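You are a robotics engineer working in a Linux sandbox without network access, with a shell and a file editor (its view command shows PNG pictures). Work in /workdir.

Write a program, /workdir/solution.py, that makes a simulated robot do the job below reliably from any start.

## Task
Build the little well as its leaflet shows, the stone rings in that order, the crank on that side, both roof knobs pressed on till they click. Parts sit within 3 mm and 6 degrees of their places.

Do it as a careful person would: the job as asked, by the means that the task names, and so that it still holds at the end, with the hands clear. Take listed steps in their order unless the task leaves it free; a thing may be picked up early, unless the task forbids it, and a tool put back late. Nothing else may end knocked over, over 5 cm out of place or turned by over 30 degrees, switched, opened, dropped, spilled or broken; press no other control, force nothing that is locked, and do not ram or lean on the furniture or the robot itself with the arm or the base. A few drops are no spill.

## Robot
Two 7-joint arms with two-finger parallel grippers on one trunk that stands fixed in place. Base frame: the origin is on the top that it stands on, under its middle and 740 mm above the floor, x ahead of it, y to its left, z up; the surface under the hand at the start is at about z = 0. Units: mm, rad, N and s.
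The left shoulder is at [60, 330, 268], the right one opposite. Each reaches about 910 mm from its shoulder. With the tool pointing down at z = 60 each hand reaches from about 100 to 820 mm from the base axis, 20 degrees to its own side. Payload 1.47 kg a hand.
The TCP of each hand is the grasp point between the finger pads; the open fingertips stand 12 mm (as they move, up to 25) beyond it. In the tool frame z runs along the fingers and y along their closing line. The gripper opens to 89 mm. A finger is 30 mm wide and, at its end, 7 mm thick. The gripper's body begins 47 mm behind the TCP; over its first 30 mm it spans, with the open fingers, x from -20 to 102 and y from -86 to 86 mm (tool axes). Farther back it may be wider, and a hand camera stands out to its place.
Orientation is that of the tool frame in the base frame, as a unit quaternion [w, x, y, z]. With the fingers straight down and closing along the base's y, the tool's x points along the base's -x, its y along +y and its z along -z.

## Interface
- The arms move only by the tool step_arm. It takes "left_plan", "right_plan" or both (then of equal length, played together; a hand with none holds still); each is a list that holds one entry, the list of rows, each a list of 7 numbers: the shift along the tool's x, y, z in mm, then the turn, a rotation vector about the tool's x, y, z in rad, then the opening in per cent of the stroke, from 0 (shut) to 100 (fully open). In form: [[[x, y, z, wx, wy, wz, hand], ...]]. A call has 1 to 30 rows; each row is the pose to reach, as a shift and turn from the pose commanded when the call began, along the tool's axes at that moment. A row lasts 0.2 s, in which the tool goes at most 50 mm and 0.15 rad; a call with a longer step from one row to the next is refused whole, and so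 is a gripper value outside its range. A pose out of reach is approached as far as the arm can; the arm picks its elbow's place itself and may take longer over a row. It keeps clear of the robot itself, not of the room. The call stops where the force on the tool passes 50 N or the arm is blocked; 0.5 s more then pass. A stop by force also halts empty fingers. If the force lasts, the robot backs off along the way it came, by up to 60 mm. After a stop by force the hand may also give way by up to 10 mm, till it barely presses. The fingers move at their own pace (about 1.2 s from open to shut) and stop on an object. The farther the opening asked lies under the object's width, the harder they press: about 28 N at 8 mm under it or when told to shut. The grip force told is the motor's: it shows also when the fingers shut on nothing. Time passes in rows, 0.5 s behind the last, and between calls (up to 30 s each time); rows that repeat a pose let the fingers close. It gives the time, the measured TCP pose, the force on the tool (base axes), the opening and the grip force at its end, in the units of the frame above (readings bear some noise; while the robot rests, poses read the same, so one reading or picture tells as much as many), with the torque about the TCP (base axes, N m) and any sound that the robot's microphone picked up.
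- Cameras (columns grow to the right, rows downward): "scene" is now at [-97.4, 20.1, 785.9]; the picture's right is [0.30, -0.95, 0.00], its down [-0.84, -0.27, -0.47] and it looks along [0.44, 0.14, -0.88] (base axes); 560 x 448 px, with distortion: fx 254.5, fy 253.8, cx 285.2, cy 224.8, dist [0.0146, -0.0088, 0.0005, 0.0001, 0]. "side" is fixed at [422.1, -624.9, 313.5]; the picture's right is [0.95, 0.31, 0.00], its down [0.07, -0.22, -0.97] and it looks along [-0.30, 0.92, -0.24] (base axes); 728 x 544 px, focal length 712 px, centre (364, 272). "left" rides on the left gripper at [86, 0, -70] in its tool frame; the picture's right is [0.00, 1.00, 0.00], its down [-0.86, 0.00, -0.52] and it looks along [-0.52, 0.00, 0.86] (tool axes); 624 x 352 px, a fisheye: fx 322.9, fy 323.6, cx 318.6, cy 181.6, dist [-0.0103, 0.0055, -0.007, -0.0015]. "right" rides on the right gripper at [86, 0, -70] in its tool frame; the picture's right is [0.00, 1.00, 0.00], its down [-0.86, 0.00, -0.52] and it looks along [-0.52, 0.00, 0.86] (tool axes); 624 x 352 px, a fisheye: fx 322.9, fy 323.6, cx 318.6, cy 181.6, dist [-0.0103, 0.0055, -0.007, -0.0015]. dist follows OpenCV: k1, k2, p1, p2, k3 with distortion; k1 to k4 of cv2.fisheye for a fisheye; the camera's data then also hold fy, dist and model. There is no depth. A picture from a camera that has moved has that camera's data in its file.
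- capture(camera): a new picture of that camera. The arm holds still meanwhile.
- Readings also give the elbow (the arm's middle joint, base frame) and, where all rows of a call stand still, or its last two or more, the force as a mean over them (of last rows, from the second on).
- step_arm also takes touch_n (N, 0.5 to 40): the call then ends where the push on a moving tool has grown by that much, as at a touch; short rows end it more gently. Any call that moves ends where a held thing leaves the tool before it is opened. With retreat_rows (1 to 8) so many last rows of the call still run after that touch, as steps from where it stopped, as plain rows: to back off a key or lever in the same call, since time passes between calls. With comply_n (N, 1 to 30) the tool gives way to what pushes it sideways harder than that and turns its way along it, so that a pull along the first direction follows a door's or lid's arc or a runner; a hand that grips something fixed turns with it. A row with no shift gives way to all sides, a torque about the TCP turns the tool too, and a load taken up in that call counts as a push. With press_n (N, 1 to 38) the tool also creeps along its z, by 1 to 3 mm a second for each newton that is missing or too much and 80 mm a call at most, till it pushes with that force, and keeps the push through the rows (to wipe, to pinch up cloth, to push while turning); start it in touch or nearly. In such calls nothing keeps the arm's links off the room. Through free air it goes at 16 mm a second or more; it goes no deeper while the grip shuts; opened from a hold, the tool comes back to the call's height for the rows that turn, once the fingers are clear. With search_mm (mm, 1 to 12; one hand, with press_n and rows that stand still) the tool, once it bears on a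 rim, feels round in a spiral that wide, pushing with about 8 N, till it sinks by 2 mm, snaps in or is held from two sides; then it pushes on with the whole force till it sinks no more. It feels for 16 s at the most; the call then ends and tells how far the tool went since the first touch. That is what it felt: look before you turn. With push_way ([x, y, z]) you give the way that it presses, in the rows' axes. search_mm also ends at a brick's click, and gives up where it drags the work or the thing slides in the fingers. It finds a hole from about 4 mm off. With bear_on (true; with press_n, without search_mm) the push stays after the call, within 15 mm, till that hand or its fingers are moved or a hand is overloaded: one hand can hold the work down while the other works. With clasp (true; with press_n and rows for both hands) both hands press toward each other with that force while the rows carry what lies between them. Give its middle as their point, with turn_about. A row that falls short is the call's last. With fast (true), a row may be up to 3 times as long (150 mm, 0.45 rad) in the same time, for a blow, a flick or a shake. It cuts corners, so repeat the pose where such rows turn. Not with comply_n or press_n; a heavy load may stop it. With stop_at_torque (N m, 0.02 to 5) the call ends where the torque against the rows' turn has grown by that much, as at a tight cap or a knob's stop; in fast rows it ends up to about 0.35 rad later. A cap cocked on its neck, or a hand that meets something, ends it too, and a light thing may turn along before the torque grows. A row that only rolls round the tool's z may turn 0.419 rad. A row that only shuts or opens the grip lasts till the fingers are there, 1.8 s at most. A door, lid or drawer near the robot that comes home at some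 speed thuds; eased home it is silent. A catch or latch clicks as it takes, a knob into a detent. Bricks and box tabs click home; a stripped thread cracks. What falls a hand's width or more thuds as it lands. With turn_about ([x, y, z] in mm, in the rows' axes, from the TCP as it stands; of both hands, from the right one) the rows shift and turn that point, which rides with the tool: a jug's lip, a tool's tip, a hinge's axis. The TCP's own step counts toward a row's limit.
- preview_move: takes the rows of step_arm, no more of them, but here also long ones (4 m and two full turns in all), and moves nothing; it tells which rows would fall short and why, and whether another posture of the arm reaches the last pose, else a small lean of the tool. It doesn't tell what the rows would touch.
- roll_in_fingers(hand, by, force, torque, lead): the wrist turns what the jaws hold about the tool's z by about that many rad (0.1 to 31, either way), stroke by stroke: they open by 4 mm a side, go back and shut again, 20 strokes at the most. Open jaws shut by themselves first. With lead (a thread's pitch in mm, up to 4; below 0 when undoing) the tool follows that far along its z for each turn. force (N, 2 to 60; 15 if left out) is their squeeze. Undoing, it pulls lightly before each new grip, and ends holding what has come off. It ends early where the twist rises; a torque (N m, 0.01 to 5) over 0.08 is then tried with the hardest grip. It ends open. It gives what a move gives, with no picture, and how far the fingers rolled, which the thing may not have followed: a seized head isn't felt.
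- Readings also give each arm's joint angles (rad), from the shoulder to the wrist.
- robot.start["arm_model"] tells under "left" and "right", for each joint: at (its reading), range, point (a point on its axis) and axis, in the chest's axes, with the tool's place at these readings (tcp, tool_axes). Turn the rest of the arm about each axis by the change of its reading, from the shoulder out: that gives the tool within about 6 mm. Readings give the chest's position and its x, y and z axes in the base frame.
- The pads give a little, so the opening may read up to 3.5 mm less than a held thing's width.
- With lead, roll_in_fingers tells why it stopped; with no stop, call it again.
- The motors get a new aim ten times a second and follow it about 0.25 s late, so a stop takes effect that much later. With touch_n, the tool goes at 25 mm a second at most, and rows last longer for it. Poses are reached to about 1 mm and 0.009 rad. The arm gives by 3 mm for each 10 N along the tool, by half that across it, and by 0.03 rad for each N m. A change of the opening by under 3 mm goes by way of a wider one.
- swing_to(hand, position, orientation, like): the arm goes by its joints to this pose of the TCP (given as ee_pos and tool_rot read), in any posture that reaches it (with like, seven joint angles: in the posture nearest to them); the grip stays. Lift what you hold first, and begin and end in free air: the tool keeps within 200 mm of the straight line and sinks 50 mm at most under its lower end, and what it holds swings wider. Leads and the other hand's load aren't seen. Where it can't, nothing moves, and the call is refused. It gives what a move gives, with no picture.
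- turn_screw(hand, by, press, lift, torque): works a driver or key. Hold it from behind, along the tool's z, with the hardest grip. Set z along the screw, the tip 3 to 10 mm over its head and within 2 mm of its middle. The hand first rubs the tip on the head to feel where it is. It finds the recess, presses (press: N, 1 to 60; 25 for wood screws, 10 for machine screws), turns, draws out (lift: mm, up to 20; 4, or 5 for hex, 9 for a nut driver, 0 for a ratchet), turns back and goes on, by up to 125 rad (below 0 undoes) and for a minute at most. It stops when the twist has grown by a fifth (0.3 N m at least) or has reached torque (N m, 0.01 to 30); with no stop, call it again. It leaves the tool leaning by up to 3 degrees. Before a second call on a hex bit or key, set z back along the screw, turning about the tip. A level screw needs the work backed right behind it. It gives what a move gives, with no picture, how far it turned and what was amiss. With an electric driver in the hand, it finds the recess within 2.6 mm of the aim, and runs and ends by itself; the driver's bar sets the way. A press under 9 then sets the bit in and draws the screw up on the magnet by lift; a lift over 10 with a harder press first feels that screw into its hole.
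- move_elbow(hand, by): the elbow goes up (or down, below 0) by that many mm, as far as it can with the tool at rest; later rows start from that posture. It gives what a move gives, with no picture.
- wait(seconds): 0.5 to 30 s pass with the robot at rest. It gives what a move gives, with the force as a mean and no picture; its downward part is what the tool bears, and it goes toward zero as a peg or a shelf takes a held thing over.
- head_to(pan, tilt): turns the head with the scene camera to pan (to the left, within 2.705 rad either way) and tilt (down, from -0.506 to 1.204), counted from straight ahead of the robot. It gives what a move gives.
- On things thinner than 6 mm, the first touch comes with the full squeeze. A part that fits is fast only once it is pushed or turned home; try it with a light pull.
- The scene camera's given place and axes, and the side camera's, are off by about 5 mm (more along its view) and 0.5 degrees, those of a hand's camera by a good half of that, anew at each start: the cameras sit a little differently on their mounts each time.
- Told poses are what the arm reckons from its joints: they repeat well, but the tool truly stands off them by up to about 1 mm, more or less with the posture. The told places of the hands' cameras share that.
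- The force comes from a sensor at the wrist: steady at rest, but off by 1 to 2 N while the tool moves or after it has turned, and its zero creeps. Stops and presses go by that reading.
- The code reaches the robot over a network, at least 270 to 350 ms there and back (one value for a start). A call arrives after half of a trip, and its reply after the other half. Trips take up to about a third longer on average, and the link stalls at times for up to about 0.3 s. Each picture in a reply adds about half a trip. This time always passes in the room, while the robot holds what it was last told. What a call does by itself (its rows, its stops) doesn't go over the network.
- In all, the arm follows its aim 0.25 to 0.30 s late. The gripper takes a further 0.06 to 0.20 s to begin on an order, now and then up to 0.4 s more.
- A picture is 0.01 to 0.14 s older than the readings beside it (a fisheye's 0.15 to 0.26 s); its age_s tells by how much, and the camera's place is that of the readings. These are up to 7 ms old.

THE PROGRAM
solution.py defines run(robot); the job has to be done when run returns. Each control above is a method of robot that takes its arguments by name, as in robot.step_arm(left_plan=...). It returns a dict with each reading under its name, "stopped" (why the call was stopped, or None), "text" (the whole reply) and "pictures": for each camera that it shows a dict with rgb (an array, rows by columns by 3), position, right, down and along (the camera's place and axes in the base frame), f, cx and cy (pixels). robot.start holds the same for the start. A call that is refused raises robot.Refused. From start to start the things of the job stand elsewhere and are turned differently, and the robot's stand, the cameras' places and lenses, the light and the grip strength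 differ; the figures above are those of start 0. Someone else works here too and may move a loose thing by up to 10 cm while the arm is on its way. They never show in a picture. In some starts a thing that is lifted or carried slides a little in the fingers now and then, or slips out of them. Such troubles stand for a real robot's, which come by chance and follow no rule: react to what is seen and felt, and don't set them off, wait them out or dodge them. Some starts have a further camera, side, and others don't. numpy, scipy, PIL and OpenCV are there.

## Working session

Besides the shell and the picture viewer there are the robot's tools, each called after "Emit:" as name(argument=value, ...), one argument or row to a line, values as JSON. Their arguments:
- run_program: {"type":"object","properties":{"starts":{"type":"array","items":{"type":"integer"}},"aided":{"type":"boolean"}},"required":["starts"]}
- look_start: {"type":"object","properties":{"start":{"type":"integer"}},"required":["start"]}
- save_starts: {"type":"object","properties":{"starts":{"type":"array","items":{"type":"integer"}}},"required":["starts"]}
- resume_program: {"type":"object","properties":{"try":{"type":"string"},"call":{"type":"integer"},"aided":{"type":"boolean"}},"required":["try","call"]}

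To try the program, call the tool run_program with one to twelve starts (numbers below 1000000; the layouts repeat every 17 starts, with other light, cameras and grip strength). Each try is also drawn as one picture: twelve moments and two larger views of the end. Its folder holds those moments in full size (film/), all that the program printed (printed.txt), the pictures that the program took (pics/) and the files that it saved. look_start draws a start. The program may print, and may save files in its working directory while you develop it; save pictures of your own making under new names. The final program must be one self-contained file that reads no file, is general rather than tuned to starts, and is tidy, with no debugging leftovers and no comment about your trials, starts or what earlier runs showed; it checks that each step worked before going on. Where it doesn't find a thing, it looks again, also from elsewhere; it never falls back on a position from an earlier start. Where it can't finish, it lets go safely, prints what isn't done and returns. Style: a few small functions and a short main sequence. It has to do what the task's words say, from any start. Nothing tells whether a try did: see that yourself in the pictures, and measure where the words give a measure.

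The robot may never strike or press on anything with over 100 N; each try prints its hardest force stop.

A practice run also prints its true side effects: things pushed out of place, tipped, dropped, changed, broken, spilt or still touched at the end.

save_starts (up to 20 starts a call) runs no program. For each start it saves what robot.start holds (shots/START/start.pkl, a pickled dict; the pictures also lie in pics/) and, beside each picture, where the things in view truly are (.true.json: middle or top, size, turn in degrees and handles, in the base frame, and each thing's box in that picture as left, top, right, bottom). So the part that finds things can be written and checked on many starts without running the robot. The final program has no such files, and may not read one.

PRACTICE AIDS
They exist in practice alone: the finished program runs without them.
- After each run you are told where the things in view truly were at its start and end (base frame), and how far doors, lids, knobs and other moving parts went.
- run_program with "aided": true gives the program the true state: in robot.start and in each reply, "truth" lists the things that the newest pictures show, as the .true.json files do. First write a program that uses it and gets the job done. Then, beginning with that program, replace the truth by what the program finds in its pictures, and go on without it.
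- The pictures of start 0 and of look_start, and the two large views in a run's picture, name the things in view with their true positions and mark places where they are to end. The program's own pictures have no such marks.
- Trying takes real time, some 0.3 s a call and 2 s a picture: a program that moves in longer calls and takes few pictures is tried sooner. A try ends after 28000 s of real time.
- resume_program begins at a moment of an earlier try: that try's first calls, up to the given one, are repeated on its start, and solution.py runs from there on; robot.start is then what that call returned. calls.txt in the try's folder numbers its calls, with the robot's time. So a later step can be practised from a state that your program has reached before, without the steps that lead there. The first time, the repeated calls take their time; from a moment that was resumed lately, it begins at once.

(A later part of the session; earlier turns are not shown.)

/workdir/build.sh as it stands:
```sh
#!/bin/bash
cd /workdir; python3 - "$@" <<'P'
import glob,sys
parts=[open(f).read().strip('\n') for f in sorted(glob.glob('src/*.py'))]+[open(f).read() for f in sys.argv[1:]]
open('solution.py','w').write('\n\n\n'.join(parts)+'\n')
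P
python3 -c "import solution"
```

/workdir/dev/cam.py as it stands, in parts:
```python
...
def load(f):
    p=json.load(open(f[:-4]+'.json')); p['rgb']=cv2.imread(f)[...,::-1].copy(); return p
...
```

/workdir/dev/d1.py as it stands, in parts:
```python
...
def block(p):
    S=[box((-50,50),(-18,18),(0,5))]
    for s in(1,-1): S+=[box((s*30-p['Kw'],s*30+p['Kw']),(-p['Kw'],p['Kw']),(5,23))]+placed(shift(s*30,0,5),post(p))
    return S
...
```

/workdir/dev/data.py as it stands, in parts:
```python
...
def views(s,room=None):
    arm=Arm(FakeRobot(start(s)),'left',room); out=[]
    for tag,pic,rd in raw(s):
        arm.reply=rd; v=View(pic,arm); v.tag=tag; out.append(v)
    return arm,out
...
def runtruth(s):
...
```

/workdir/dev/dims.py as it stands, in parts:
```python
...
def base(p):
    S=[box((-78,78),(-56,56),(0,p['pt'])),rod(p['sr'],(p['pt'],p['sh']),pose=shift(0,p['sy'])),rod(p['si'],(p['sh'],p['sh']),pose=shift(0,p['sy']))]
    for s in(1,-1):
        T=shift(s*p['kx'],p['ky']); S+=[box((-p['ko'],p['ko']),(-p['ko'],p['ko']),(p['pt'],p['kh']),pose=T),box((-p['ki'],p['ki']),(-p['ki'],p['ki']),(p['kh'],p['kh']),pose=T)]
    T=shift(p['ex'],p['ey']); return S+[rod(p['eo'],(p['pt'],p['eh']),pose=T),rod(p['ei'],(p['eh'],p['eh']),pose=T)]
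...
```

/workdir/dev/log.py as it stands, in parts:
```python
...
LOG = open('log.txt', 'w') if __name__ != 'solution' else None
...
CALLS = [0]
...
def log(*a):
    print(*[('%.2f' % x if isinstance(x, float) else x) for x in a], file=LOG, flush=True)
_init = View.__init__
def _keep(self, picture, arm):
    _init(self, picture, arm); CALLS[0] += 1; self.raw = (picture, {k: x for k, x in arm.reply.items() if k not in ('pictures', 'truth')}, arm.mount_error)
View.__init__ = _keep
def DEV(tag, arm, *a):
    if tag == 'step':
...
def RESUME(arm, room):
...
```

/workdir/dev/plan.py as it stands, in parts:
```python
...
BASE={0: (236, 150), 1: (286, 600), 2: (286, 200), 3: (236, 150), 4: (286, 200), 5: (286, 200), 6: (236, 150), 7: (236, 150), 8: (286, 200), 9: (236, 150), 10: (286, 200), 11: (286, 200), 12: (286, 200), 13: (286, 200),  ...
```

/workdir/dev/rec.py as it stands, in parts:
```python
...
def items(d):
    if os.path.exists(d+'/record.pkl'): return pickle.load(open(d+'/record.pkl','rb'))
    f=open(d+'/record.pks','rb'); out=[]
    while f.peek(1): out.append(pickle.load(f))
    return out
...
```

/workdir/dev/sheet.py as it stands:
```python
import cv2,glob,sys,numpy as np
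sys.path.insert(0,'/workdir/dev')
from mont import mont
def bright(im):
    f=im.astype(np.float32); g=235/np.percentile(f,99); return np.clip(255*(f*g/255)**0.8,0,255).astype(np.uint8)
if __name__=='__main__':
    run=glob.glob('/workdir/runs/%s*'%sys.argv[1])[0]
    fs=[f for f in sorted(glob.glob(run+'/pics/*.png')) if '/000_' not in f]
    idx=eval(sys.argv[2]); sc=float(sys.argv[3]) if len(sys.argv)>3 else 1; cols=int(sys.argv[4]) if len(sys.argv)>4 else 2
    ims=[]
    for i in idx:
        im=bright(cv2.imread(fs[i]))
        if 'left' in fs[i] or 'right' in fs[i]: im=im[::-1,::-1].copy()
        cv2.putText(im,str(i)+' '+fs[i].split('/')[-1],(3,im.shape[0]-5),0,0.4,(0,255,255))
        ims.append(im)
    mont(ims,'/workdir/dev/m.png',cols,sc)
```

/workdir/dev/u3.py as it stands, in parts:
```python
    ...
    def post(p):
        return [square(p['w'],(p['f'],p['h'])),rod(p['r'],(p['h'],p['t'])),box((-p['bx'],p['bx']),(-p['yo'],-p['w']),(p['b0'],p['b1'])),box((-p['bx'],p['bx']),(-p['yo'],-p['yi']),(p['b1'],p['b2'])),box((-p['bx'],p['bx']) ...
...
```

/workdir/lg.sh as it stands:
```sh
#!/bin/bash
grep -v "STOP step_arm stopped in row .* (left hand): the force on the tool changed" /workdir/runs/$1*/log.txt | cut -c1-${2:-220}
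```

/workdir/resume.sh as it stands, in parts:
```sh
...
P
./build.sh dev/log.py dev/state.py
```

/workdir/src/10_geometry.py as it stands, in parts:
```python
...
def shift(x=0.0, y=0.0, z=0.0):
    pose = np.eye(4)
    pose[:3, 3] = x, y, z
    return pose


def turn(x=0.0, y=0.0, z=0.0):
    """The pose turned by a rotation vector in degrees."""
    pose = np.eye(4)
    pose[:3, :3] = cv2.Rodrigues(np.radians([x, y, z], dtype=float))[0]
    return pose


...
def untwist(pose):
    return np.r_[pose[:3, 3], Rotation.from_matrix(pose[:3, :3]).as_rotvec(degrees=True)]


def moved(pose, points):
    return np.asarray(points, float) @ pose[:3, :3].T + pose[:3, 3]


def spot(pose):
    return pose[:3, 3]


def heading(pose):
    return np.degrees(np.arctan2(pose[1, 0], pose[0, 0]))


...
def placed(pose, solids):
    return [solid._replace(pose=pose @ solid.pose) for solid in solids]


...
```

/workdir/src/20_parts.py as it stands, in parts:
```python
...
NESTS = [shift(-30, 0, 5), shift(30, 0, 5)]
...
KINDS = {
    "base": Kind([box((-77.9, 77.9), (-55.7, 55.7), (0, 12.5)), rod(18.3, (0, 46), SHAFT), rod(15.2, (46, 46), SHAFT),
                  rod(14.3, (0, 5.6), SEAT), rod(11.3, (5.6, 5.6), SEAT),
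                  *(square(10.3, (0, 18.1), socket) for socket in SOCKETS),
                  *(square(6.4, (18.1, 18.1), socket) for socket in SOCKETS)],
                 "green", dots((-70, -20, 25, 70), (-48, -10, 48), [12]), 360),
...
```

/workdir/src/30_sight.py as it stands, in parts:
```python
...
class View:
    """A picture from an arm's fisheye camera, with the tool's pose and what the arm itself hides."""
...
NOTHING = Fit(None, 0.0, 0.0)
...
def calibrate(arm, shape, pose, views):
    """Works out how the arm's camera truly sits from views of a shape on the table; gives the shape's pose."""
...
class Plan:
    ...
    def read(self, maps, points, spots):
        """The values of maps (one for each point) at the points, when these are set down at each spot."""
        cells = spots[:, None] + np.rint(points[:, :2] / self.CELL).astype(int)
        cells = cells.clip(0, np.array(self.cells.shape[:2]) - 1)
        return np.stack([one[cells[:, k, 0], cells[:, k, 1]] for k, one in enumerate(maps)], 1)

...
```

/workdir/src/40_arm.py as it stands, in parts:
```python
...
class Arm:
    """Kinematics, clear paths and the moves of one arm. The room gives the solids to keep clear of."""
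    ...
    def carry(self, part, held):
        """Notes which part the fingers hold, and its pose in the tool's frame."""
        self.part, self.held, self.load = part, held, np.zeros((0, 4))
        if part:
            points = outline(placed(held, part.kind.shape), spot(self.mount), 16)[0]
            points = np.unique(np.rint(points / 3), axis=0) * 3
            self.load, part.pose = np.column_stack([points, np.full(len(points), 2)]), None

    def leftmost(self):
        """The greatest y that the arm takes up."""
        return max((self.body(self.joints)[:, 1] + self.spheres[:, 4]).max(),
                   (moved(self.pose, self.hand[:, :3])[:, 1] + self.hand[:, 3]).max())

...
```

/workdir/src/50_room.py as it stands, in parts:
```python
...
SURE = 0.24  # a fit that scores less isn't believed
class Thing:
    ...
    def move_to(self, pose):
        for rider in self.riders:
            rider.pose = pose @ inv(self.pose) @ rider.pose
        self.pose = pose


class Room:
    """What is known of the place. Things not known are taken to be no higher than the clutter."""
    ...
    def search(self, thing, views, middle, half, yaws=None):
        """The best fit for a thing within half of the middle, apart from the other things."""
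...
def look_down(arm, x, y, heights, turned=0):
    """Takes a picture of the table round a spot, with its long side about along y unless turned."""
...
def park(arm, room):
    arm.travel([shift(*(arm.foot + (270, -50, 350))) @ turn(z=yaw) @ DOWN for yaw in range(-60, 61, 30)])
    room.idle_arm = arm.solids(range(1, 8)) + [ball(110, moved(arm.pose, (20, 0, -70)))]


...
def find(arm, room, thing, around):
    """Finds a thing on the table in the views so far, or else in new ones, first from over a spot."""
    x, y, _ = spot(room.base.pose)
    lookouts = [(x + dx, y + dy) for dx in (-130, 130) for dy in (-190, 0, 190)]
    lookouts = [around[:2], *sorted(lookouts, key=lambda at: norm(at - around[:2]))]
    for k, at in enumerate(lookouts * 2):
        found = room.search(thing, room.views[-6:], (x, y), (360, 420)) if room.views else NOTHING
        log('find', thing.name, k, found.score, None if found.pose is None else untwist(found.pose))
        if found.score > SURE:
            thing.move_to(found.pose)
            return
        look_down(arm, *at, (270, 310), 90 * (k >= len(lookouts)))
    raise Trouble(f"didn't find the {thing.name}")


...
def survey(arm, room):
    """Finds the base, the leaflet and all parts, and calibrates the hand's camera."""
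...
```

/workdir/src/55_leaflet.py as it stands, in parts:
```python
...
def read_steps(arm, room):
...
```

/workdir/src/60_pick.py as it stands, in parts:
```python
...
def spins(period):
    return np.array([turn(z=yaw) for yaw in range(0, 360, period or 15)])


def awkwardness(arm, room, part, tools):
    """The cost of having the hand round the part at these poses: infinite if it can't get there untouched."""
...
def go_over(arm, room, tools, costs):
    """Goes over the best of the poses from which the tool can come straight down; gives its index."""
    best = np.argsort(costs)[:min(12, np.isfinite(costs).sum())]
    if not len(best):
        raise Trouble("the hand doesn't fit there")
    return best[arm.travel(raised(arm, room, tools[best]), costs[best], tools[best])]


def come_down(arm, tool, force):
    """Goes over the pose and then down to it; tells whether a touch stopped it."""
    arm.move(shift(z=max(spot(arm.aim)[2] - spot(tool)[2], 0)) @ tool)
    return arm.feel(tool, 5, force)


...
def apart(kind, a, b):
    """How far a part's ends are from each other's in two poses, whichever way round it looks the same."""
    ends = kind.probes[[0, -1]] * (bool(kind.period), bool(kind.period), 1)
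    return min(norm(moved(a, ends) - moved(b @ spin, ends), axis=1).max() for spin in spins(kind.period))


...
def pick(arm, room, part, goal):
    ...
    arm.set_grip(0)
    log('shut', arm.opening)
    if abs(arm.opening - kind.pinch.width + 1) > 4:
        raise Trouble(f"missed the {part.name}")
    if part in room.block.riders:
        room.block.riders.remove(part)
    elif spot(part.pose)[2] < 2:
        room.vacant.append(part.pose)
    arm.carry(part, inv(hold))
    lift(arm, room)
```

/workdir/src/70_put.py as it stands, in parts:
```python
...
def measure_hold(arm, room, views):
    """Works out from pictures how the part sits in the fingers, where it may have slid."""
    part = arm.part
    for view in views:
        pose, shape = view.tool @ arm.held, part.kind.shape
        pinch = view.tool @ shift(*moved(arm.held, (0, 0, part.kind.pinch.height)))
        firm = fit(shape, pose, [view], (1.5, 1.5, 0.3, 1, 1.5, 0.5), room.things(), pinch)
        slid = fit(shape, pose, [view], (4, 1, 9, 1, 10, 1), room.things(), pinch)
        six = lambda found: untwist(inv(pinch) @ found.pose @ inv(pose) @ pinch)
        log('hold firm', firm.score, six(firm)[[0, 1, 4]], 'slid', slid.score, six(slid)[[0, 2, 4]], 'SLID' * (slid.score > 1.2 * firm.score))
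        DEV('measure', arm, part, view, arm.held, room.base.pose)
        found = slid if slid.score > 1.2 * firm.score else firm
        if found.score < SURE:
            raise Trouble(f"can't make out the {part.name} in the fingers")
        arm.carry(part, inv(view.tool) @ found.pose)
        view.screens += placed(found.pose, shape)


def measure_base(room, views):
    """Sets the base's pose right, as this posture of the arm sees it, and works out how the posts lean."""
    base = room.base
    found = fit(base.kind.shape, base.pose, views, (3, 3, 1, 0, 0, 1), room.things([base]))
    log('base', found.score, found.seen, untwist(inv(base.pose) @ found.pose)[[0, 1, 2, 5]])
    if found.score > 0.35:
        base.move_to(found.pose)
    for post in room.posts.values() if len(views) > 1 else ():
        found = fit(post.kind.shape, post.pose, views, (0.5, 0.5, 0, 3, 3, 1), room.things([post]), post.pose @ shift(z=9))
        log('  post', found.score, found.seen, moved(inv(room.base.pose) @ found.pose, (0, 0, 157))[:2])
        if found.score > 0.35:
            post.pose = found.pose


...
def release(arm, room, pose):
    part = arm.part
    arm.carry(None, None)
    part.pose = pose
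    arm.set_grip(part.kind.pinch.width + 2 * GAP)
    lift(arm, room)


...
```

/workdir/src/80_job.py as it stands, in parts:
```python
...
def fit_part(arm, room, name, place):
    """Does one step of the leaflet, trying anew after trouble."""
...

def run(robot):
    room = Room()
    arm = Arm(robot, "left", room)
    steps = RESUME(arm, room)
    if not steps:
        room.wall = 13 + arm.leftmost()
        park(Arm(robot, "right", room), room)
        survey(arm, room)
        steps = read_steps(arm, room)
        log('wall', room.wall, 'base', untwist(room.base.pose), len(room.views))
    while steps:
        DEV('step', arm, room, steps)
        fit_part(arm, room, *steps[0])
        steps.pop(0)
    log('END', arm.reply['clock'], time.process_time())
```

```bash
cd /workdir; cat dev/data.py dev/rec.py dev/u5.py; cat dev/summ.txt | cut -c1-330 | head -40
```

```text
import sys,glob,pickle,numpy as np,cv2
sys.path.insert(0,'/workdir'); sys.path.insert(0,'/workdir/dev')
import solution as S
from solution import *
from plan import truth,BASE
from ortho import stack
from sheet import bright
np.set_printoptions(precision=2,suppress=True,linewidth=200)
class FakeRobot:
    class Refused(Exception): pass
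    def __init__(s,start): s.start=start
def start(s): return pickle.load(open(f'/workdir/shots/{s}/start.pkl','rb'))
def raw(s): return pickle.load(open(sorted(glob.glob(f'/workdir/runs/00[789]_start{s}/data.pkl'))[-1],'rb'))
def views(s,room=None):
    arm=Arm(FakeRobot(start(s)),'left',room); out=[]
    for tag,pic,rd in raw(s):
        arm.reply=rd; v=View(pic,arm); v.tag=tag; out.append(v)
    return arm,out
def bgr(v): return bright(np.clip(v.rgb,0,255).astype(np.uint8)[...,::-1].copy())
def draw(im,v,solids,col=(0,0,255),sc=1,screens=()):
    eye=spot(v.camera); p,_=outline(solids,eye,1.0); ok=~hidden(solids,p,eye)&v.sees(p,screens)
    for x,y in (v.project(p[ok])+0.5)*sc-0.5:
        im[int(round(y)),int(round(x))]=col
    return im
import re,os
def runtruth(s):
    T={}
    for t in truth(s):
        c=np.array(t['centre'],float); P=shift(c[0],c[1])@turn(z=t['yaw']); n=t['name']
        k={'grey stone ring':'grey ring','cream stone ring':'cream ring','red stone ring':'red ring','toy pail':'pail','well post':'post','windlass':'windlass','tie beam':'beam','well roof':'roof','roof knob':'knob','well leaflet':'leaflet'}.get(n)
        if k=='post': P=P@shift(0,6,5)
        if k=='windlass': P=P@shift(-11.7,-6,0)
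        if k: T.setdefault(k,[]).append(P)
    a,b=T['post']; T['block']=[shift(*((spot(a)+spot(b))/2)[:2])@turn(z=heading(a))]
    T['base']=[shift(*BASE[s])@turn(z=-90)]
    if 'leaflet' not in T: T['leaflet']=[{1:shift(633,605)@turn(z=-90),11:shift(638,188)@turn(z=-89)}[s]]
    T['leaflet']=[T['leaflet'][0]@shift(0,-98,0)]
    return T
def calviews(s,room=None):
    arm,V=views(s,room); f=f'/workdir/dev/cache_cal{s}.pkl'
    if not os.path.exists(f):
        p=calibrate(arm,KINDS['base'].shape,shift(*BASE[s])@turn(z=-90),[v for v in V if v.tag=='base']); pickle.dump((p,arm.mount_error),open(f,'wb'))
    p,arm.mount_error=pickle.load(open(f,'rb'))
    return arm,V,p
import sys; sys.path.insert(0,'/workdir/dev')
from data import *
def items(d):
    if os.path.exists(d+'/record.pkl'): return pickle.load(open(d+'/record.pkl','rb'))
    f=open(d+'/record.pks','rb'); out=[]
    while f.peek(1): out.append(pickle.load(f))
    return out
def record(run,only=None):
    d=glob.glob('/workdir/runs/%s*'%run)[0]; s=int(d.split('start')[-1])%17
    arm=Arm(FakeRobot(start(s)),'left',None); out=[]
    for tag,name,(pic,rd,me),extra in items(d):
        if only and name not in only: continue
        a=Arm.__new__(Arm); a.__dict__.update(arm.__dict__); a.reply=rd; a.mount_error=me
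        v=View(pic,a); v.tag,v.name,v.extra,v.pic=tag,name,extra,pic; out.append(v)
    return out
def zoom(v,centre,half=(80,60),sc=4,solids=(),screens=(),cols=((0,0,255),(0,255,0),(255,0,0))):
    im=bright(v.pic['rgb'][...,::-1].copy()) if hasattr(v,'pic') else bgr(v)
    im=cv2.resize(im,None,fx=sc,fy=sc,interpolation=cv2.INTER_CUBIC)
    for S_,c in zip(solids,cols): draw(im,v,S_,c,sc,screens)
    u,w=(v.project(np.array(centre,float))*sc).astype(int); hx,hy=half[0]*sc,half[1]*sc
    im=cv2.copyMakeBorder(im,hy*3,hy*3,hx*3,hx*3,cv2.BORDER_CONSTANT)
    return im[w+2*hy:w+4*hy,u+2*hx:u+4*hx][::-1,::-1].copy()
def tile(ims,cols=3,f='/workdir/dev/m.png'):
    h=max(i.shape[0] for i in ims); w=max(i.shape[1] for i in ims); rows=(len(ims)+cols-1)//cols
    out=np.zeros((rows*h,cols*w,3),np.uint8)
    for k,i in enumerate(ims): out[k//cols*h:k//cols*h+i.shape[0],k%cols*w:k%cols*w+i.shape[1]]=i
    cv2.imwrite(f,out)
from rec import *
ims=[]
for s in (0,5,15):
    arm,V,bp=calviews(s); T=runtruth(s); L=[v for v in V if v.tag=='leaflet']
    P=fit(KINDS['leaflet'].shape,T['leaflet'][0],L,(8,8,0,0,0,2)).pose
    for v in L[:3]:
        print(s,norm(spot(v.camera)-moved(P@SHEET,(0,150,0))).round(),end=' ')
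    row=[]
    for (u0,u1,v0,v1) in ((-100,100,185,268),(60,190,5,88)):
        g=grid(np.arange(u0,u1,1/3),np.arange(v1,v0,-1/3),[0])[:,:,0].transpose(1,0,2); pts=moved(P@SHEET,g)
        v=max(L,key=lambda v:v.sees(pts[::9,::9]).mean()/norm(spot(v.camera)-pts.mean((0,1)))**0.3)
        row.append(bright(np.clip(sample(v.rgb,v.project(pts)),0,255).astype(np.uint8)[...,::-1].copy()))
    ims.append(np.hstack(row))
tile(ims,2)
== 0 ['scene', 'right', 'left', 'side'] [364.7, 285.1, 322.7] [448.1, -116.6, 264.2] [0.309, 1.086] [-0.2, 0.0, 268.0] [-97.4  20.1 785.9] [60.0, 330.0, 0.0] [0.0, 0.0, 1.0, 0.0] [0.0, 0.0, 1.0, 0.0]
   burner cap         [406.0, -235.0, 7.0]   [58.0, 58.0, 14.0]     yaw     90 tilt   0 
   burner crown       [406.0, -325.0, 11.0]  [57.0, 57.0, 22.0]     yaw    -20 tilt   0 
   cream stone ring   [78.0, 188.0, 6.0]     [52.0, 52.0, 12.0]     yaw   -173 tilt   0 
   grey stone ring    [67.0, 102.0, 6.0]     [52.0, 52.0, 12.0]     yaw   -135 tilt   0 
   grey stone ring    [373.0, -25.0, 6.0]    [52.0, 52.0, 12.0]     yaw    173 tilt   0 
   post block         [226.0, 303.0, 12.0]   [36.0, 100.0, 23.0]    yaw     88 tilt   0 
   red stone ring     [233.0, -111.0, 6.0]   [56.0, 56.0, 12.0]     yaw    171 tilt   0 
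   roof knob          [114.0, -41.0, 9.0]    [15.0, 15.0, 18.0]     yaw    174 tilt   0 
   roof knob          [392.0, 129.0, 9.0]    [15.0, 15.0, 18.0]     yaw    166 tilt   0 
   tie beam           [433.0, 152.0, 5.0]    [128.0, 16.0, 10.0]    yaw     91 tilt   0 
   toy pail           [178.0, -6.0, 17.0]    [24.0, 20.0, 33.0]     yaw   -168 tilt   0 
   well leaflet       [574.0, 79.0, 133.0]   [420.0, 193.0, 265.0]  yaw    -93 tilt   0 
   well post          [196.0, 310.0, 84.0]   [12.0, 24.0, 157.0]    yaw    178 tilt   0 
   well post          [256.0, 308.0, 84.0]   [12.0, 24.0, 157.0]    yaw    178 tilt   0 
   well roof          [274.0, 395.0, 18.0]   [140.0, 83.0, 37.0]    yaw    168 tilt   0 
   windlass           [357.0, 243.0, 6.0]    [142.0, 16.0, 28.0]    yaw   -116 tilt  75 
== 1 ['scene', 'right', 'left', 'side'] [68.3, 730.6, 325.5] [390.8, 33.0, 285.2] None [0.1, 0.1, 268.0] [ 467.8 -155.   819.1] [60.0, 330.0, 0.0] [0.0, -0.001, 1.0, 0.001] [0.001, 0.0, 1.0, 0.0]
   burner crown       [456.0, 125.0, 11.0]   [57.0, 57.0, 22.0]     yaw    -20 tilt   0 
   cream stone ring   [81.0, 432.0, 6.0]     [52.0, 52.0, 12.0]     yaw     -8 tilt   0 
   gas ring           [346.0, -40.0, 42.0]   [200.0, 264.0, 83.0]   yaw    -90 tilt   0 
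   gas ring leaflet   [630.0, -40.0, 133.0]  [420.0, 193.0, 265.0]  yaw    -90 tilt   0 
   grey stone ring    [269.0, 329.0, 6.0]    [52.0, 52.0, 12.0]     yaw    140 tilt   0 
   grey stone ring    [398.0, 460.0, 6.0]    [52.0, 52.0, 12.0]     yaw     -7 tilt   0 
   pan support        [301.0, 175.0, 25.0]   [163.0, 163.0, 50.0]   yaw     92 tilt   0 
   red stone ring     [126.0, 646.0, 6.0]    [56.0, 56.0, 12.0]     yaw   -107 tilt   0 
   roof knob          [431.0, 704.0, 9.0]    [15.0, 15.0, 18.0]     yaw    125 tilt   0 
   roof knob          [500.0, 475.0, 9.0]    [15.0, 15.0, 18.0]     yaw    139 tilt   0 
   tie beam           [257.0, 842.0, 5.0]    [128.0, 16.0, 10.0]    yaw     13 tilt   0 
   toy pail           [384.0, 322.0, 17.0]   [24.0, 20.0, 33.0]     yaw   -105 tilt   0 
   well post          [271.0, 723.0, 84.0]   [12.0, 24.0, 157.0]    yaw    176 tilt   0 
   well post          [331.0, 719.0, 84.0]   [12.0, 24.0, 157.0]    yaw    176 tilt   0 
   well roof          [419.0, 812.0, 18.0]   [140.0, 83.0, 37.0]    yaw      8 tilt   0 
   windlass           [429.0, 578.0, 6.0]    [142.0, 16.0, 28.0]    yaw    -62 tilt  75 
== 2 ['scene', 'right', 'left', 'side'] [473.6, 431.7, 270.8] [387.2, -55.7, 285.6] None [-0.1, 0.2, 268.1] [-118.6 -284.5  770.5] [60.0, 330.0, 0.0] [0.0, 0.0, 1.0, 0.0] [0.0, -0.001, 1.0, 0.0]
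   burner cap         [456.0, -185.0, 7.0]   [58.0, 58.0, 14.0]     yaw     90 tilt   0 
   cream stone ring   [170.0, 302.0, 6.0]    [52.0, 52.0, 12.0]     yaw    -48 tilt   0 
   grey stone ring    [376.0, 60.0, 6.0]     [52.0, 52.0, 12.0]     yaw    -15 tilt   0 
   grey stone ring    [413.0, -27.0, 6.0]    [52.0, 52.0, 12.0]     yaw    144 tilt   0 
   pan support        [301.0, -225.0, 25.0]  [163.0, 163.0, 50.0]   yaw     92 tilt   0 
```

```bash
cd /workdir; ./lg.sh 018 170 | head -150
```

```text
find block 0 0.22 [229.59 310.52   0.     0.     0.     1.97]
find block 1 0.24 [230.26 310.54   0.     0.     0.     1.76]
find block 2 0.24 [230.26 310.54   0.     0.     0.     1.76]
find block 3 0.25 [230.26 310.51   0.     0.     0.     1.76]
find roof 0 0.45 [376.98 386.8    0.     0.     0.    15.15]
find beam 0 0.55 [325.59 239.24   0.     0.     0.    88.68]
find windlass 0 0.40 [390.63 155.68   0.    -0.    -0.   -90.34]
find red ring 0 0.48 [216.56 -82.44   0.     0.     0.     0.  ]
find cream ring 0 0.49 [120.37   8.29   0.     0.     0.     0.  ]
find grey ring 0 0.57 [385.71  -2.1    0.     0.     0.     0.  ]
find grey ring 0 0.56 [297.99  19.12   0.     0.     0.     0.  ]
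find knob 0 0.49 [138.9   65.89   0.     0.     0.     0.  ]
find knob 0 0.42 [ 152.77 -139.47    0.      0.      0.      0.  ]
find pail 0 0.27 [415.52 267.74   0.     0.     0.    94.96]
rings [0.03 0.04 0.02 0.16] [-0.06 -0.01 -0.04 -1.  ]
crank [0.2  0.01]
wall 488 base [237.11 150.15  -0.     0.06   0.06 -90.45] 8
== STEP 0 grey ring clock 106.80 cpu 62.61 call 29
look grey ring 0.58 [1.48 0.07 0.  ] other 0.58 1.49
between 0.07 1.00 [-1.1  -1.33  0.  ] hold [ -0.   0. -15.]
TROUBLE the grey ring isn't between the fingers 120.90 [387.5  -2.4  23.9]
look grey ring 0.04 [-2.05 -3.16  0.  ] other 0.58 61.77
look grey ring 0.56 [ 0.44 -0.28  0.  ] other 0.56 0.52
between 0.56 1.00 [-0.13 -0.02  0.01] hold [  -0.   -0. -120.]
shut 53.60
hold firm 0.47 [-0.73 -1.16 -0.07] slid 0.54 [-2.04  1.78 -1.1 ] 
base 0.61 0.48 [-0.04  0.24  0.54 -0.1 ]
insert [0. 0.] short -0.70 of 46 foot [ 0.44 -0.92]
base 0.44 1.41 [-0.45 -0.48 -0.37  0.27]
check 0.48 1.26 [ 0.61 -1.11 -0.96  0.32 -1.63 -0.  ]
== STEP 1 cream ring clock 167.50 cpu 72.41 call 62
look cream ring 0.51 [ 1.12 -0.04  0.  ] other 0.51 1.12
between 0.49 1.00 [ 0.75  0.48 -0.01] hold [  9.42  -3.9  134.73]
shut 52.40
hold firm 0.50 [ 0.4  -1.37 -0.39] slid 0.54 [-0.59  1.51 -0.94] 
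base 0.61 0.61 [ 0.22 -0.35 -0.84 -0.14]
insert [0. 0.] short 0.28 of 34 foot [ 0.21 -0.26]
base 0.45 1.67 [-0.05 -0.36  0.5  -0.17]
check 0.53 1.22 [ 0.31  0.36 -0.03  0.86 -1.1   0.  ]
== STEP 2 grey ring clock 210.30 cpu 76.18 call 87
look grey ring 0.55 [ 1.11 -0.8   0.  ] other 0.55 1.37
between 0.57 1.00 [0.25 0.39 0.01] hold [  -0.   -0. -105.]
shut 52.80
hold firm 0.47 [ 0.53 -0.67 -0.13] slid 0.54 [-0.96  1.93 -1.41] 
base 0.62 0.46 [ 0.31  0.39 -0.32  0.24]
insert [0. 0.] short 0.86 of 22 foot [ 0.93 -1.05]
base 0.48 1.35 [-0.24  0.65  0.16  0.1 ]
check 0.51 0.93 [-0.05  0.25 -0.22 -1.62 -0.46 -0.  ]
== STEP 3 red ring clock 246.30 cpu 79.61 call 110
look red ring 0.46 [ 0.51 -1.04  0.  ] other 0.46 1.16
between 0.59 1.00 [ 0.06  0.31 -0.01] hold [ -0.   0. -75.]
shut 58.00
hold firm 0.52 [ 0.5  -1.18 -0.34] slid 0.54 [-0.22  1.07 -1.  ] 
base 0.67 0.39 [ 0.4   0.33  0.76 -0.36]
insert [0. 0.] short -0.49 of 10 foot [ 0.71 -0.81]
base 0.45 0.90 [-1.15 -0.9  -0.23  0.31]
check 0.45 1.72 [-0.28 -0.76 -0.88  0.06  0.44  0.  ]
== STEP 4 pail clock 284.30 cpu 82.74 call 134
look pail 0.30 [-1.99  1.39 -9.37] other 0.30 3.12
between 0.37 1.00 [ 0.46 -0.19 -1.11] hold [ -14.73  -11.18 -104.82]
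shut 20.40
hold firm 0.38 [-0.21 -1.12  1.47] slid 0.46 [-2.01  2.51  4.05] SLID
base 0.80 0.29 [ 1.24 -0.3  -0.52 -0.18]
insert [0. 0.] short -0.64 of 6 foot [ 0.74 -0.1 ]
base 0.50 0.56 [-2.13 -1.37 -1.8   0.03]
check 0.39 1.29 [-2.76 -0.68  0.32  3.87  1.6  -1.27]
== STEP 5 post clock 321.50 cpu 85.13 call 157
look post 0.43 [-0.33 -0.31 -0.84] other 0.43 0.94
between 0.47 0.71 [ 0.72 -0.34 -0.  ] hold [ 12.45  -0.16 178.05]
shut 12.00
hold firm 0.63 [-1.19  1.22 -0.02] slid 0.63 [-0.64 -0.37 -1.33] 
base 0.67 0.30 [2.03 2.33 0.64 0.27]
insert [0. 0.] short 1.68 of 18 foot [ 1.12 -0.22]
base 0.56 0.46 [-0.16 -0.44  0.5   0.08]
check 0.57 1.77 [-0.16  0.18  0.94  0.07 -0.31 -0.36]
== STEP 6 post clock 364.10 cpu 88.81 call 182
look post 0.44 [-0.16 -0.02  0.46] other 0.24 60.09
between 0.63 0.78 [ 0.38  0.18 -0.41] hold [ 24.78  -0.43 176.31]
shut 12.00
hold firm 0.59 [0.11 0.45 0.31] slid 0.54 [-0.77 -0.44  4.28] 
base 0.63 0.59 [-0.4   0.02  0.59 -0.28]
insert [0. 0.] short 0.31 of 18 foot [0.49 0.22]
base 0.48 1.06 [ 0.15 -0.16  0.35 -0.1 ]
  post 0.62 1.69 [50.84 20.1 ]
check 0.47 1.76 [-0.41 -0.57  0.26  0.17 -0.26 -0.35]
== STEP 7 windlass clock 405.40 cpu 92.17 call 207
look windlass 0.54 [-0.16  1.17 -0.19] other 0.54 1.32
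between 0.50 0.97 [ 0.27 -0.05  0.  ] hold [ 0.    0.   90.54]
shut 15.20
hold firm 0.57 [0.4  0.66 0.19] slid 0.57 [ 0.49 -0.03  0.21] 
hold firm 0.52 [-0.78  0.62 -0.1 ] slid 0.52 [-0.8  -0.02 -0.1 ] 
base 0.50 1.03 [-0.36 -0.16 -0.06  0.13]
  post 0.60 1.78 [51.7  20.28]
  post 0.46 1.76 [-51.78  18.48]
insert [0. 0.] short 0.70 of 9 foot [-0.26 -0.67]
base 0.46 0.89 [ 0.44  0.04  0.03 -0.24]
  post 0.66 0.61 [51.46 13.77]
  post 0.50 1.52 [-52.4  15.7]
check 0.58 1.29 [ 0.1  -2.52  0.56 -1.44 -0.04 -0.55]
== STEP 8 beam clock 455.50 cpu 96.08 call 237
look beam 0.67 [-0.57 -0.44 -0.06] other 0.67 0.76
between 0.74 1.00 [0.26 0.2  0.02] hold [ 0.    0.   91.38]
shut 16.00
hold firm 0.73 [-0.05  0.14 -0.06] slid 0.76 [-0.35  0.97 -0.6 ] 
hold firm 0.62 [-0.3   1.13 -0.43] slid 0.61 [-0.24 -0.25 -0.33] 
base 0.48 0.94 [-0.57 -0.05  0.43  0.07]
  post 0.58 1.39 [51.59 13.64]
  post 0.46 1.59 [-51.72  15.4 ]
insert [0. 0.] short -0.41 of 45 foot [ 0.95 -1.06]
base 0.49 0.93 [ 0.17 -0.11 -0.23  0.06]
  post 0.68 0.67 [52.25 20.08]
  post 0.55 1.17 [-52.06  18.57]
check 0.66 1.51 [-0.41 -1.42  0.14 -1.64  0.13  0.26]
== STEP 9 roof clock 504.00 cpu 99.33 call 267
look roof 0.50 [-0.54  0.23 -0.15] other 0.50 0.72
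between 0.55 0.82 [-0.08  0.13  0.06] hold [  0.   0. 165.]
shut 14.00
hold firm 0.67 [-1.53 -0.92 -0.12] slid 0.67 [-1.57  0.25 -0.12] 
hold firm 0.68 [ 0.01  0.72 -0.  ] slid 0.68 [ 0.01 -0.16 -0.01] 
base 0.56 0.34 [ 0.36 -0.2  -0.04  0.34]
  post 0.57 0.93 [51.71 22.08]
  post 0.42 0.61 [-52.34  20.97]
insert [0. 0.] short 0.18 of 35 foot [ 0.12 -0.71]
base 0.54 0.67 [ 0.16  0.11 -0.38 -0.24]
  post 0.48 0.13 [51.47 21.91]
  post 0.49 0.10 [-51.4   21.19]
check 0.46 1.67 [-0.    0.97  0.87 -0.12  0.09 -0.08]
== STEP 10 knob clock 553.20 cpu 104.11 call 297
look knob 0.53 [ 1.68 -2.1   0.  ] other 0.53 2.72
between 0.50 1.00 [ 0.19 -0.16  0.  ] hold [ -0.   0. -30.]
shut 14.40
hold firm 0.48 [ 0.95 -1.49 -0.18] slid 0.50 [-0.67  1.96 -0.24] 
hold firm 0.54 [ 0.3   0.82 -0.25] slid 0.55 [-0.21  0.7  -1.63] 
base 0.46 0.43 [0.02 0.06 0.16 0.12]
  post 0.44 0.10 [50.52 21.35]
  post 0.42 0.16 [-52.15  21.15]
  TEXT heard: snap
insert [0. 0.] short 0.67 of 7 foot [ 0.13 -0.25]
base 0.50 0.44 [-0.23 -0.32  0.06  0.02]
  post 0.46 0.10 [50.48 21.76]
  post 0.39 0.04 [-54.88  22.76]
check 0.51 1.89 [ 0.65 -0.9   1.01 -1.78  0.54  0.  ]
== STEP 11 knob clock 602.50 cpu 110.04 call 327
look knob 0.53 [-0.12 -0.22  0.  ] other 0.53 0.25
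between 0.53 1.00 [-0.05  0.46  0.02] hold [ -0.   0. -90.]
shut 14.40
hold firm 0.51 [-0.91 -1.23 -0.21] slid 0.53 [-2.02  1.23 -0.53] 
hold firm 0.53 [ 0.47  0.75 -0.26] slid 0.58 [-0.77  1.49 -0.9 ] 
base 0.49 0.80 [ 1.45  0.77  0.58 -0.04]
  post 0.54 0.65 [49.97 21.18]
```

```bash
cd /workdir; cat > dev/v1.py <<'E'
from data import *
import time
bare=KINDS['block']; full=bare._replace(shape=bare.shape+[s for n in NESTS for s in placed(n,KINDS['post'].shape[:2])])
for s in range(17):
    room=Room(); arm,V=views(s,room); T=runtruth(s); SV=[v for v in V if v.tag not in('base','leaflet')]
    bp=shift(*BASE[s])@turn(z=-90); room.base.pose=bp; x,y,_=spot(bp)
    out=[]
    for cal in (0,1,2):
        if cal==1:
            sees=[v for v in SV if v.sees(moved(bp,KINDS['base'].probes)).mean()>0.8]
            if sees: calibrate(arm,KINDS['base'].shape,bp,sees)
            out.append('n%d'%len(sees))
        if cal==2: arm.mount_error=pickle.load(open(f'/workdir/dev/cache_cal{s}.pkl','rb'))[1]
        for kind in (bare,full):
            room.block.kind=kind
            f=room.search(room.block,SV,(x,y),(360,420))
            out.append('%.2f(%.0f)'%(f.score,apart(bare,f.pose,T['block'][0]) if f.score else -1))
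    print(s,len(SV),*out,flush=True)
E
cd dev; time python3 v1.py
```

```text
0 4 0.28(2) 0.33(1) n1 0.24(2) 0.26(1) 0.36(1) 0.39(1)
1 4 0.27(1) 0.30(1) n0 0.27(1) 0.30(1) 0.33(2) 0.35(2)
2 4 0.23(3) 0.24(2) n1 0.25(3) 0.25(2) 0.25(1) 0.24(3)
3 4 0.35(2) 0.39(2) n1 0.29(1) 0.33(2) 0.38(2) 0.39(2)
4 4 0.31(3) 0.30(3) n0 0.31(3) 0.30(3) 0.35(2) 0.37(2)
5 4 0.29(3) 0.33(3) n0 0.29(3) 0.33(3) 0.36(2) 0.43(2)
6 4 0.16(6) 0.17(5) n3 0.29(1) 0.29(1) 0.29(1) 0.29(1)
7 4 0.23(4) 0.24(1) n1 0.20(6) 0.22(6) 0.28(3) 0.30(2)
8 4 0.30(4) 0.34(2) n1 0.31(2) 0.32(3) 0.42(2) 0.42(2)
9 4 0.30(6) 0.29(3) n2 0.35(2) 0.37(2) 0.41(1) 0.41(1)
10 4 0.24(5) 0.25(4) n1 0.35(2) 0.36(3) 0.36(1) 0.36(1)
11 4 0.29(2) 0.29(5) n2 0.36(1) 0.39(1) 0.36(2) 0.38(2)
12 4 0.32(2) 0.37(2) n1 0.31(2) 0.39(2) 0.34(1) 0.40(1)
13 4 0.32(4) 0.31(4) n2 0.39(1) 0.42(1) 0.39(2) 0.42(2)
14 4 0.22(2) 0.16(4) n2 0.28(2) 0.29(2) 0.26(2) 0.27(2)
15 4 0.24(2) 0.25(2) n1 0.22(2) 0.23(1) 0.27(4) 0.29(3)
16 4 0.25(3) 0.30(3) n1 0.24(2) 0.30(3) 0.24(3) 0.30(3)
real	4m28.791s
user	6m20.497s
sys	0m2.176s
```

```bash
cd /workdir; python3 - <<'E'
import re
def sub(f,a,b):
    s=open(f).read(); assert s.count(a)==1,(f,a,s.count(a)); open(f,'w').write(s.replace(a,b))
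sub('src/50_room.py','''    for k, at in enumerate(lookouts * 2):
        found = room.search(thing, room.views[-6:], (x, y), (360, 420)) if room.views else NOTHING
        log('find', thing.name, k, found.score, None if found.pose is None else untwist(found.pose))
        if found.score > SURE:
            thing.move_to(found.pose)
            return
        look_down(arm, *at, (270, 310), 90 * (k >= len(lookouts)))
    raise''','''    views, hunches = room.views[-6:], []
    for k, at in enumerate(lookouts * 2):
        found = room.search(thing, views, (x, y), (360, 420)) if views else NOTHING
        if SURE / 2 < found.score < SURE and all(norm(spot(found.pose) - hunch) > 30 for hunch in hunches):
            hunches.append(spot(found.pose))
            log('hunch', thing.name, k, found.score, untwist(found.pose))
            views = look_down(arm, *hunches[-1][:2], (200, 240, 280))
            found = room.search(thing, views, hunches[-1], (170, 170)) if views else NOTHING
        log('find', thing.name, k, found.score, None if found.pose is None else untwist(found.pose))
        if found.score > SURE:
            thing.move_to(found.pose)
            return
        views = look_down(arm, *at, (270, 310), 90 * (k >= len(lookouts)))
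    raise''')
sub('src/70_put.py','(3, 3, 1, 0, 0, 1)','(3, 3, 0.5, 0, 0, 1)')
sub('src/70_put.py','''        if found.score > 0.35:
            post.pose''','''        if found.score > 0.35 and found.seen > 0.07:
            post.pose''')
sub('src/70_put.py',"slid if slid.score > 1.2 * firm.score else firm","slid if slid.score > 1.3 * firm.score else firm")
sub('src/70_put.py',"'SLID' * (slid.score > 1.2 * firm.score)","'SLID' * (slid.score > 1.3 * firm.score)")
sub('src/60_pick.py',"    arm.carry(part, inv(hold))\n","    DEV('gripped', arm, part)\n    arm.carry(part, inv(hold))\n")
s=open('src/80_job.py').read()
s=s[:s.index('def run(robot)')]+'''def set_down(arm, room):
    """Stands the held part on a free spot of the table."""
    poses = np.array([shift(*spot(pose)[:2]) @ spin for pose in room.vacant for spin in spins(30)])
    tools = poses @ inv(arm.held)
    best = go_over(arm, room, tools, awkwardness(arm, room, arm.part, tools))
    come_down(arm, shift(z=-8) @ tools[best], 4)
    release(arm, room, poses[best])


def run(robot):
    room = Room()
    arm = Arm(robot, "left", room)
    steps = RESUME(arm, room)
    try:
        if not steps:
            room.wall = 13 + arm.leftmost()
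            park(Arm(robot, "right", room), room)
            survey(arm, room)
            steps = read_steps(arm, room)
            log('wall', room.wall, 'base', untwist(room.base.pose), len(room.views))
        while steps:
            DEV('step', arm, room, steps)
            fit_part(arm, room, *steps[0])
            steps.pop(0)
    except Trouble as trouble:
        print(f"Not done: {trouble}; left to fit: {', '.join(name for name, _ in steps) or 'all'}")
        log('FAILED', str(trouble))
    log('END', arm.reply['clock'], time.process_time())
'''
open('src/80_job.py','w').write(s)
s=open('dev/log.py').read()
s=s.replace('''def _keep(self, picture, arm):
    _init(self, picture, arm); CALLS[0] += 1; self.raw = (picture, {k: x for k, x in arm.reply.items() if k not in ('pictures', 'truth')}, arm.mount_error)
View.__init__ = _keep
''','''def _look(self):
    reply = self.robot.capture(camera=self.name); picture = reply['pictures'][self.name]; CALLS[0] += 1
    view = View(picture, self)
    view.raw = (picture, {k: x for k, x in self.reply.items() if k not in ('pictures', 'truth')} | {'truth': reply.get('truth')}, self.mount_error)
    if self.part and reply.get('truth'):
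        mine = moved(self.pose @ self.held, (0, 0, 0))
        for t in reply['truth']:
            if self.part.name.split()[-1] in t['name'] and self.part.name.split()[0] in t['name'] and 'block' not in t['name'] and norm(np.array(t.get('centre', t.get('middle', (0, 0, 0))))[:2] - mine[:2]) < 40:
                log('    truth', t['name'], t.get('centre'), 'yaw', t.get('yaw'), 'tilt', t.get('tilt'), 'mine', mine, heading(self.pose @ self.held))
    ALL.append(view.raw); pickle.dump(ALL.pop(), ALLFILE); ALLFILE.flush()
    return view
Arm.look = _look
ALL = []; ALLFILE = open('all.pks', 'wb') if LOG else None
''')
open('dev/log.py','w').write(s)
E
./build.sh dev/log.py; cat dev/plan.py | head -30; python3 -c "
import json;print(json.load(open('/workdir/shots/9/pics/000_left.true.json')))" | cut -c1-900; ls shots/9 shots/9/pics
```

```text
import json,glob,numpy as np,cv2
def truth(s):
    seen={}
    for f in glob.glob(f'/workdir/shots/{s}/pics/*.true.json'):
        for t in json.load(open(f))['things']:
            seen[(t['name'],tuple(t['centre']))]=t
    return list(seen.values())
if __name__=='__main__':
  ims=[]
  for s in range(17):
    im=np.full((400,420,3),255,np.uint8)
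    P=lambda x,y:(int((560-y)*0.5),int((720-x)*0.5))
    for t in truth(s):
        a=np.radians(t['yaw']);c=np.array(t['centre'][:2]);u=np.array([np.cos(a),np.sin(a)]);v=np.array([-u[1],u[0]])
        col={'grey':(120,120,120),'red ':(0,0,255),'crea':(0,200,200),'roof':(0,140,255),'toy ':(255,0,0),'wind':(0,150,0)}.get(t['name'][:4],(0,0,0))
        if 'ring' in t['name'] and 'gas' not in t['name'] or 'knob' in t['name'] or 'burner' in t['name']:
            cv2.circle(im,P(*c),int(t['size'][0]/4),col,1)
        else:
            pts=[P(*(c+u*i*t['size'][0]/2+v*j*t['size'][1]/2)) for i,j in((1,1),(1,-1),(-1,-1),(-1,1))]
            cv2.polylines(im,[np.array(pts)],True,col,1); cv2.line(im,P(*c),P(*(c+u*30)),col,1)
    cv2.circle(im,P(60,330),32,(255,0,255),1);cv2.circle(im,P(0,0),20,(255,0,255),1)
    cv2.putText(im,str(s),(5,20),0,0.7,(0,0,0)); cv2.rectangle(im,(0,0),(419,399),(0,0,0))
    ims.append(im)
  from mont import mont
  mont(ims,'m.png',5)
BASE={0: (236, 150), 1: (286, 600), 2: (286, 200), 3: (236, 150), 4: (286, 200), 5: (286, 200), 6: (236, 150), 7: (236, 150), 8: (286, 200), 9: (236, 150), 10: (286, 200), 11: (286, 200), 12: (286, 200), 13: (286, 200), 14: (286, 250), 15: (286, 200), 16: (236, 150)}
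{'time_s': 0.0, 'things': [{'name': 'grey stone ring', 'centre': [386.0, -2.0, 6.0], 'size': [52.0, 52.0, 12.0], 'yaw': 102.0, 'tilt': 0, 'foot_top_z': [0.0, 12.0], 'box': [40, 66, 78, 115]}, {'name': 'cream stone ring', 'centre': [121.0, 8.0, 6.0], 'size': [52.0, 52.0, 12.0], 'yaw': -17.0, 'tilt': 0, 'foot_top_z': [0.0, 12.0], 'box': [17, -122, 91, -46]}, {'name': 'grey stone ring', 'centre': [298.0, 19.0, 6.0], 'size': [52.0, 52.0, 12.0], 'yaw': -71.0, 'tilt': 0, 'foot_top_z': [0.0, 12.0], 'box': [35, -3, 83, 56]}, {'name': 'red stone ring', 'centre': [216.0, -83.0, 6.0], 'size': [56.0, 56.0, 12.0], 'yaw': 117.0, 'tilt': 0, 'foot_top_z': [0.0, 12.0], 'box': [-11, -43, 41, 29]}, {'name': 'well post', 'centre': [200.0, 313.0, 84.0], 'size': [12.0, 24.0, 157.0], 'yaw': -178.0, 'tilt': 0, 'foot_top_z': [5.0, 162.0], 'box': [199, -174, 287, -90]}, {'name': 'well post', 'centre': [260.0, 315
shots/9:
pics
start.pkl

shots/9/pics:
000_left.json
000_left.png
000_left.true.json
000_right.json
000_right.png
000_right.true.json
000_scene.json
000_scene.png
000_scene.true.json
000_side.json
000_side.png
000_side.true.json
```

```bash
cd /workdir; python3 - <<'E'
s=open('dev/log.py').read()
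a=s.index("    if self.part and reply.get('truth'):"); b=s.index("    ALL.append(view.raw)")
s=s[:a]+'''    try:
        truth = reply.get('truth') or []
        truth = truth['things'] if isinstance(truth, dict) else truth
        for t in truth if self.part else ():
            pose = self.pose @ self.held
            mine = moved(pose, {'post': (0, -6, 78.5), 'windlass': (11.7, 6, 6), 'beam': (0, 0, 5), 'roof': (0, 0, 18.5), 'knob': (0, 0, 9), 'pail': (0, 0, 16.5)}.get(self.part.name, (0, 0, 6)))
            if self.part.name.split()[-1] == t['name'].split()[-1] and norm(np.array(t['centre']) - mine) < 11.5:
                log('    truth-mine in tool', (np.array(t['centre']) - mine) @ self.pose[:3, :3], 'yaw', t['yaw'] - heading(pose) if self.part.kind.period else '', 'tilt', t['tilt'])
    except Exception as e:
        log('truth?', repr(e))
'''+s[b:]
open('dev/log.py','w').write(s)
E
./build.sh dev/log.py
```

```text
(no output)
```

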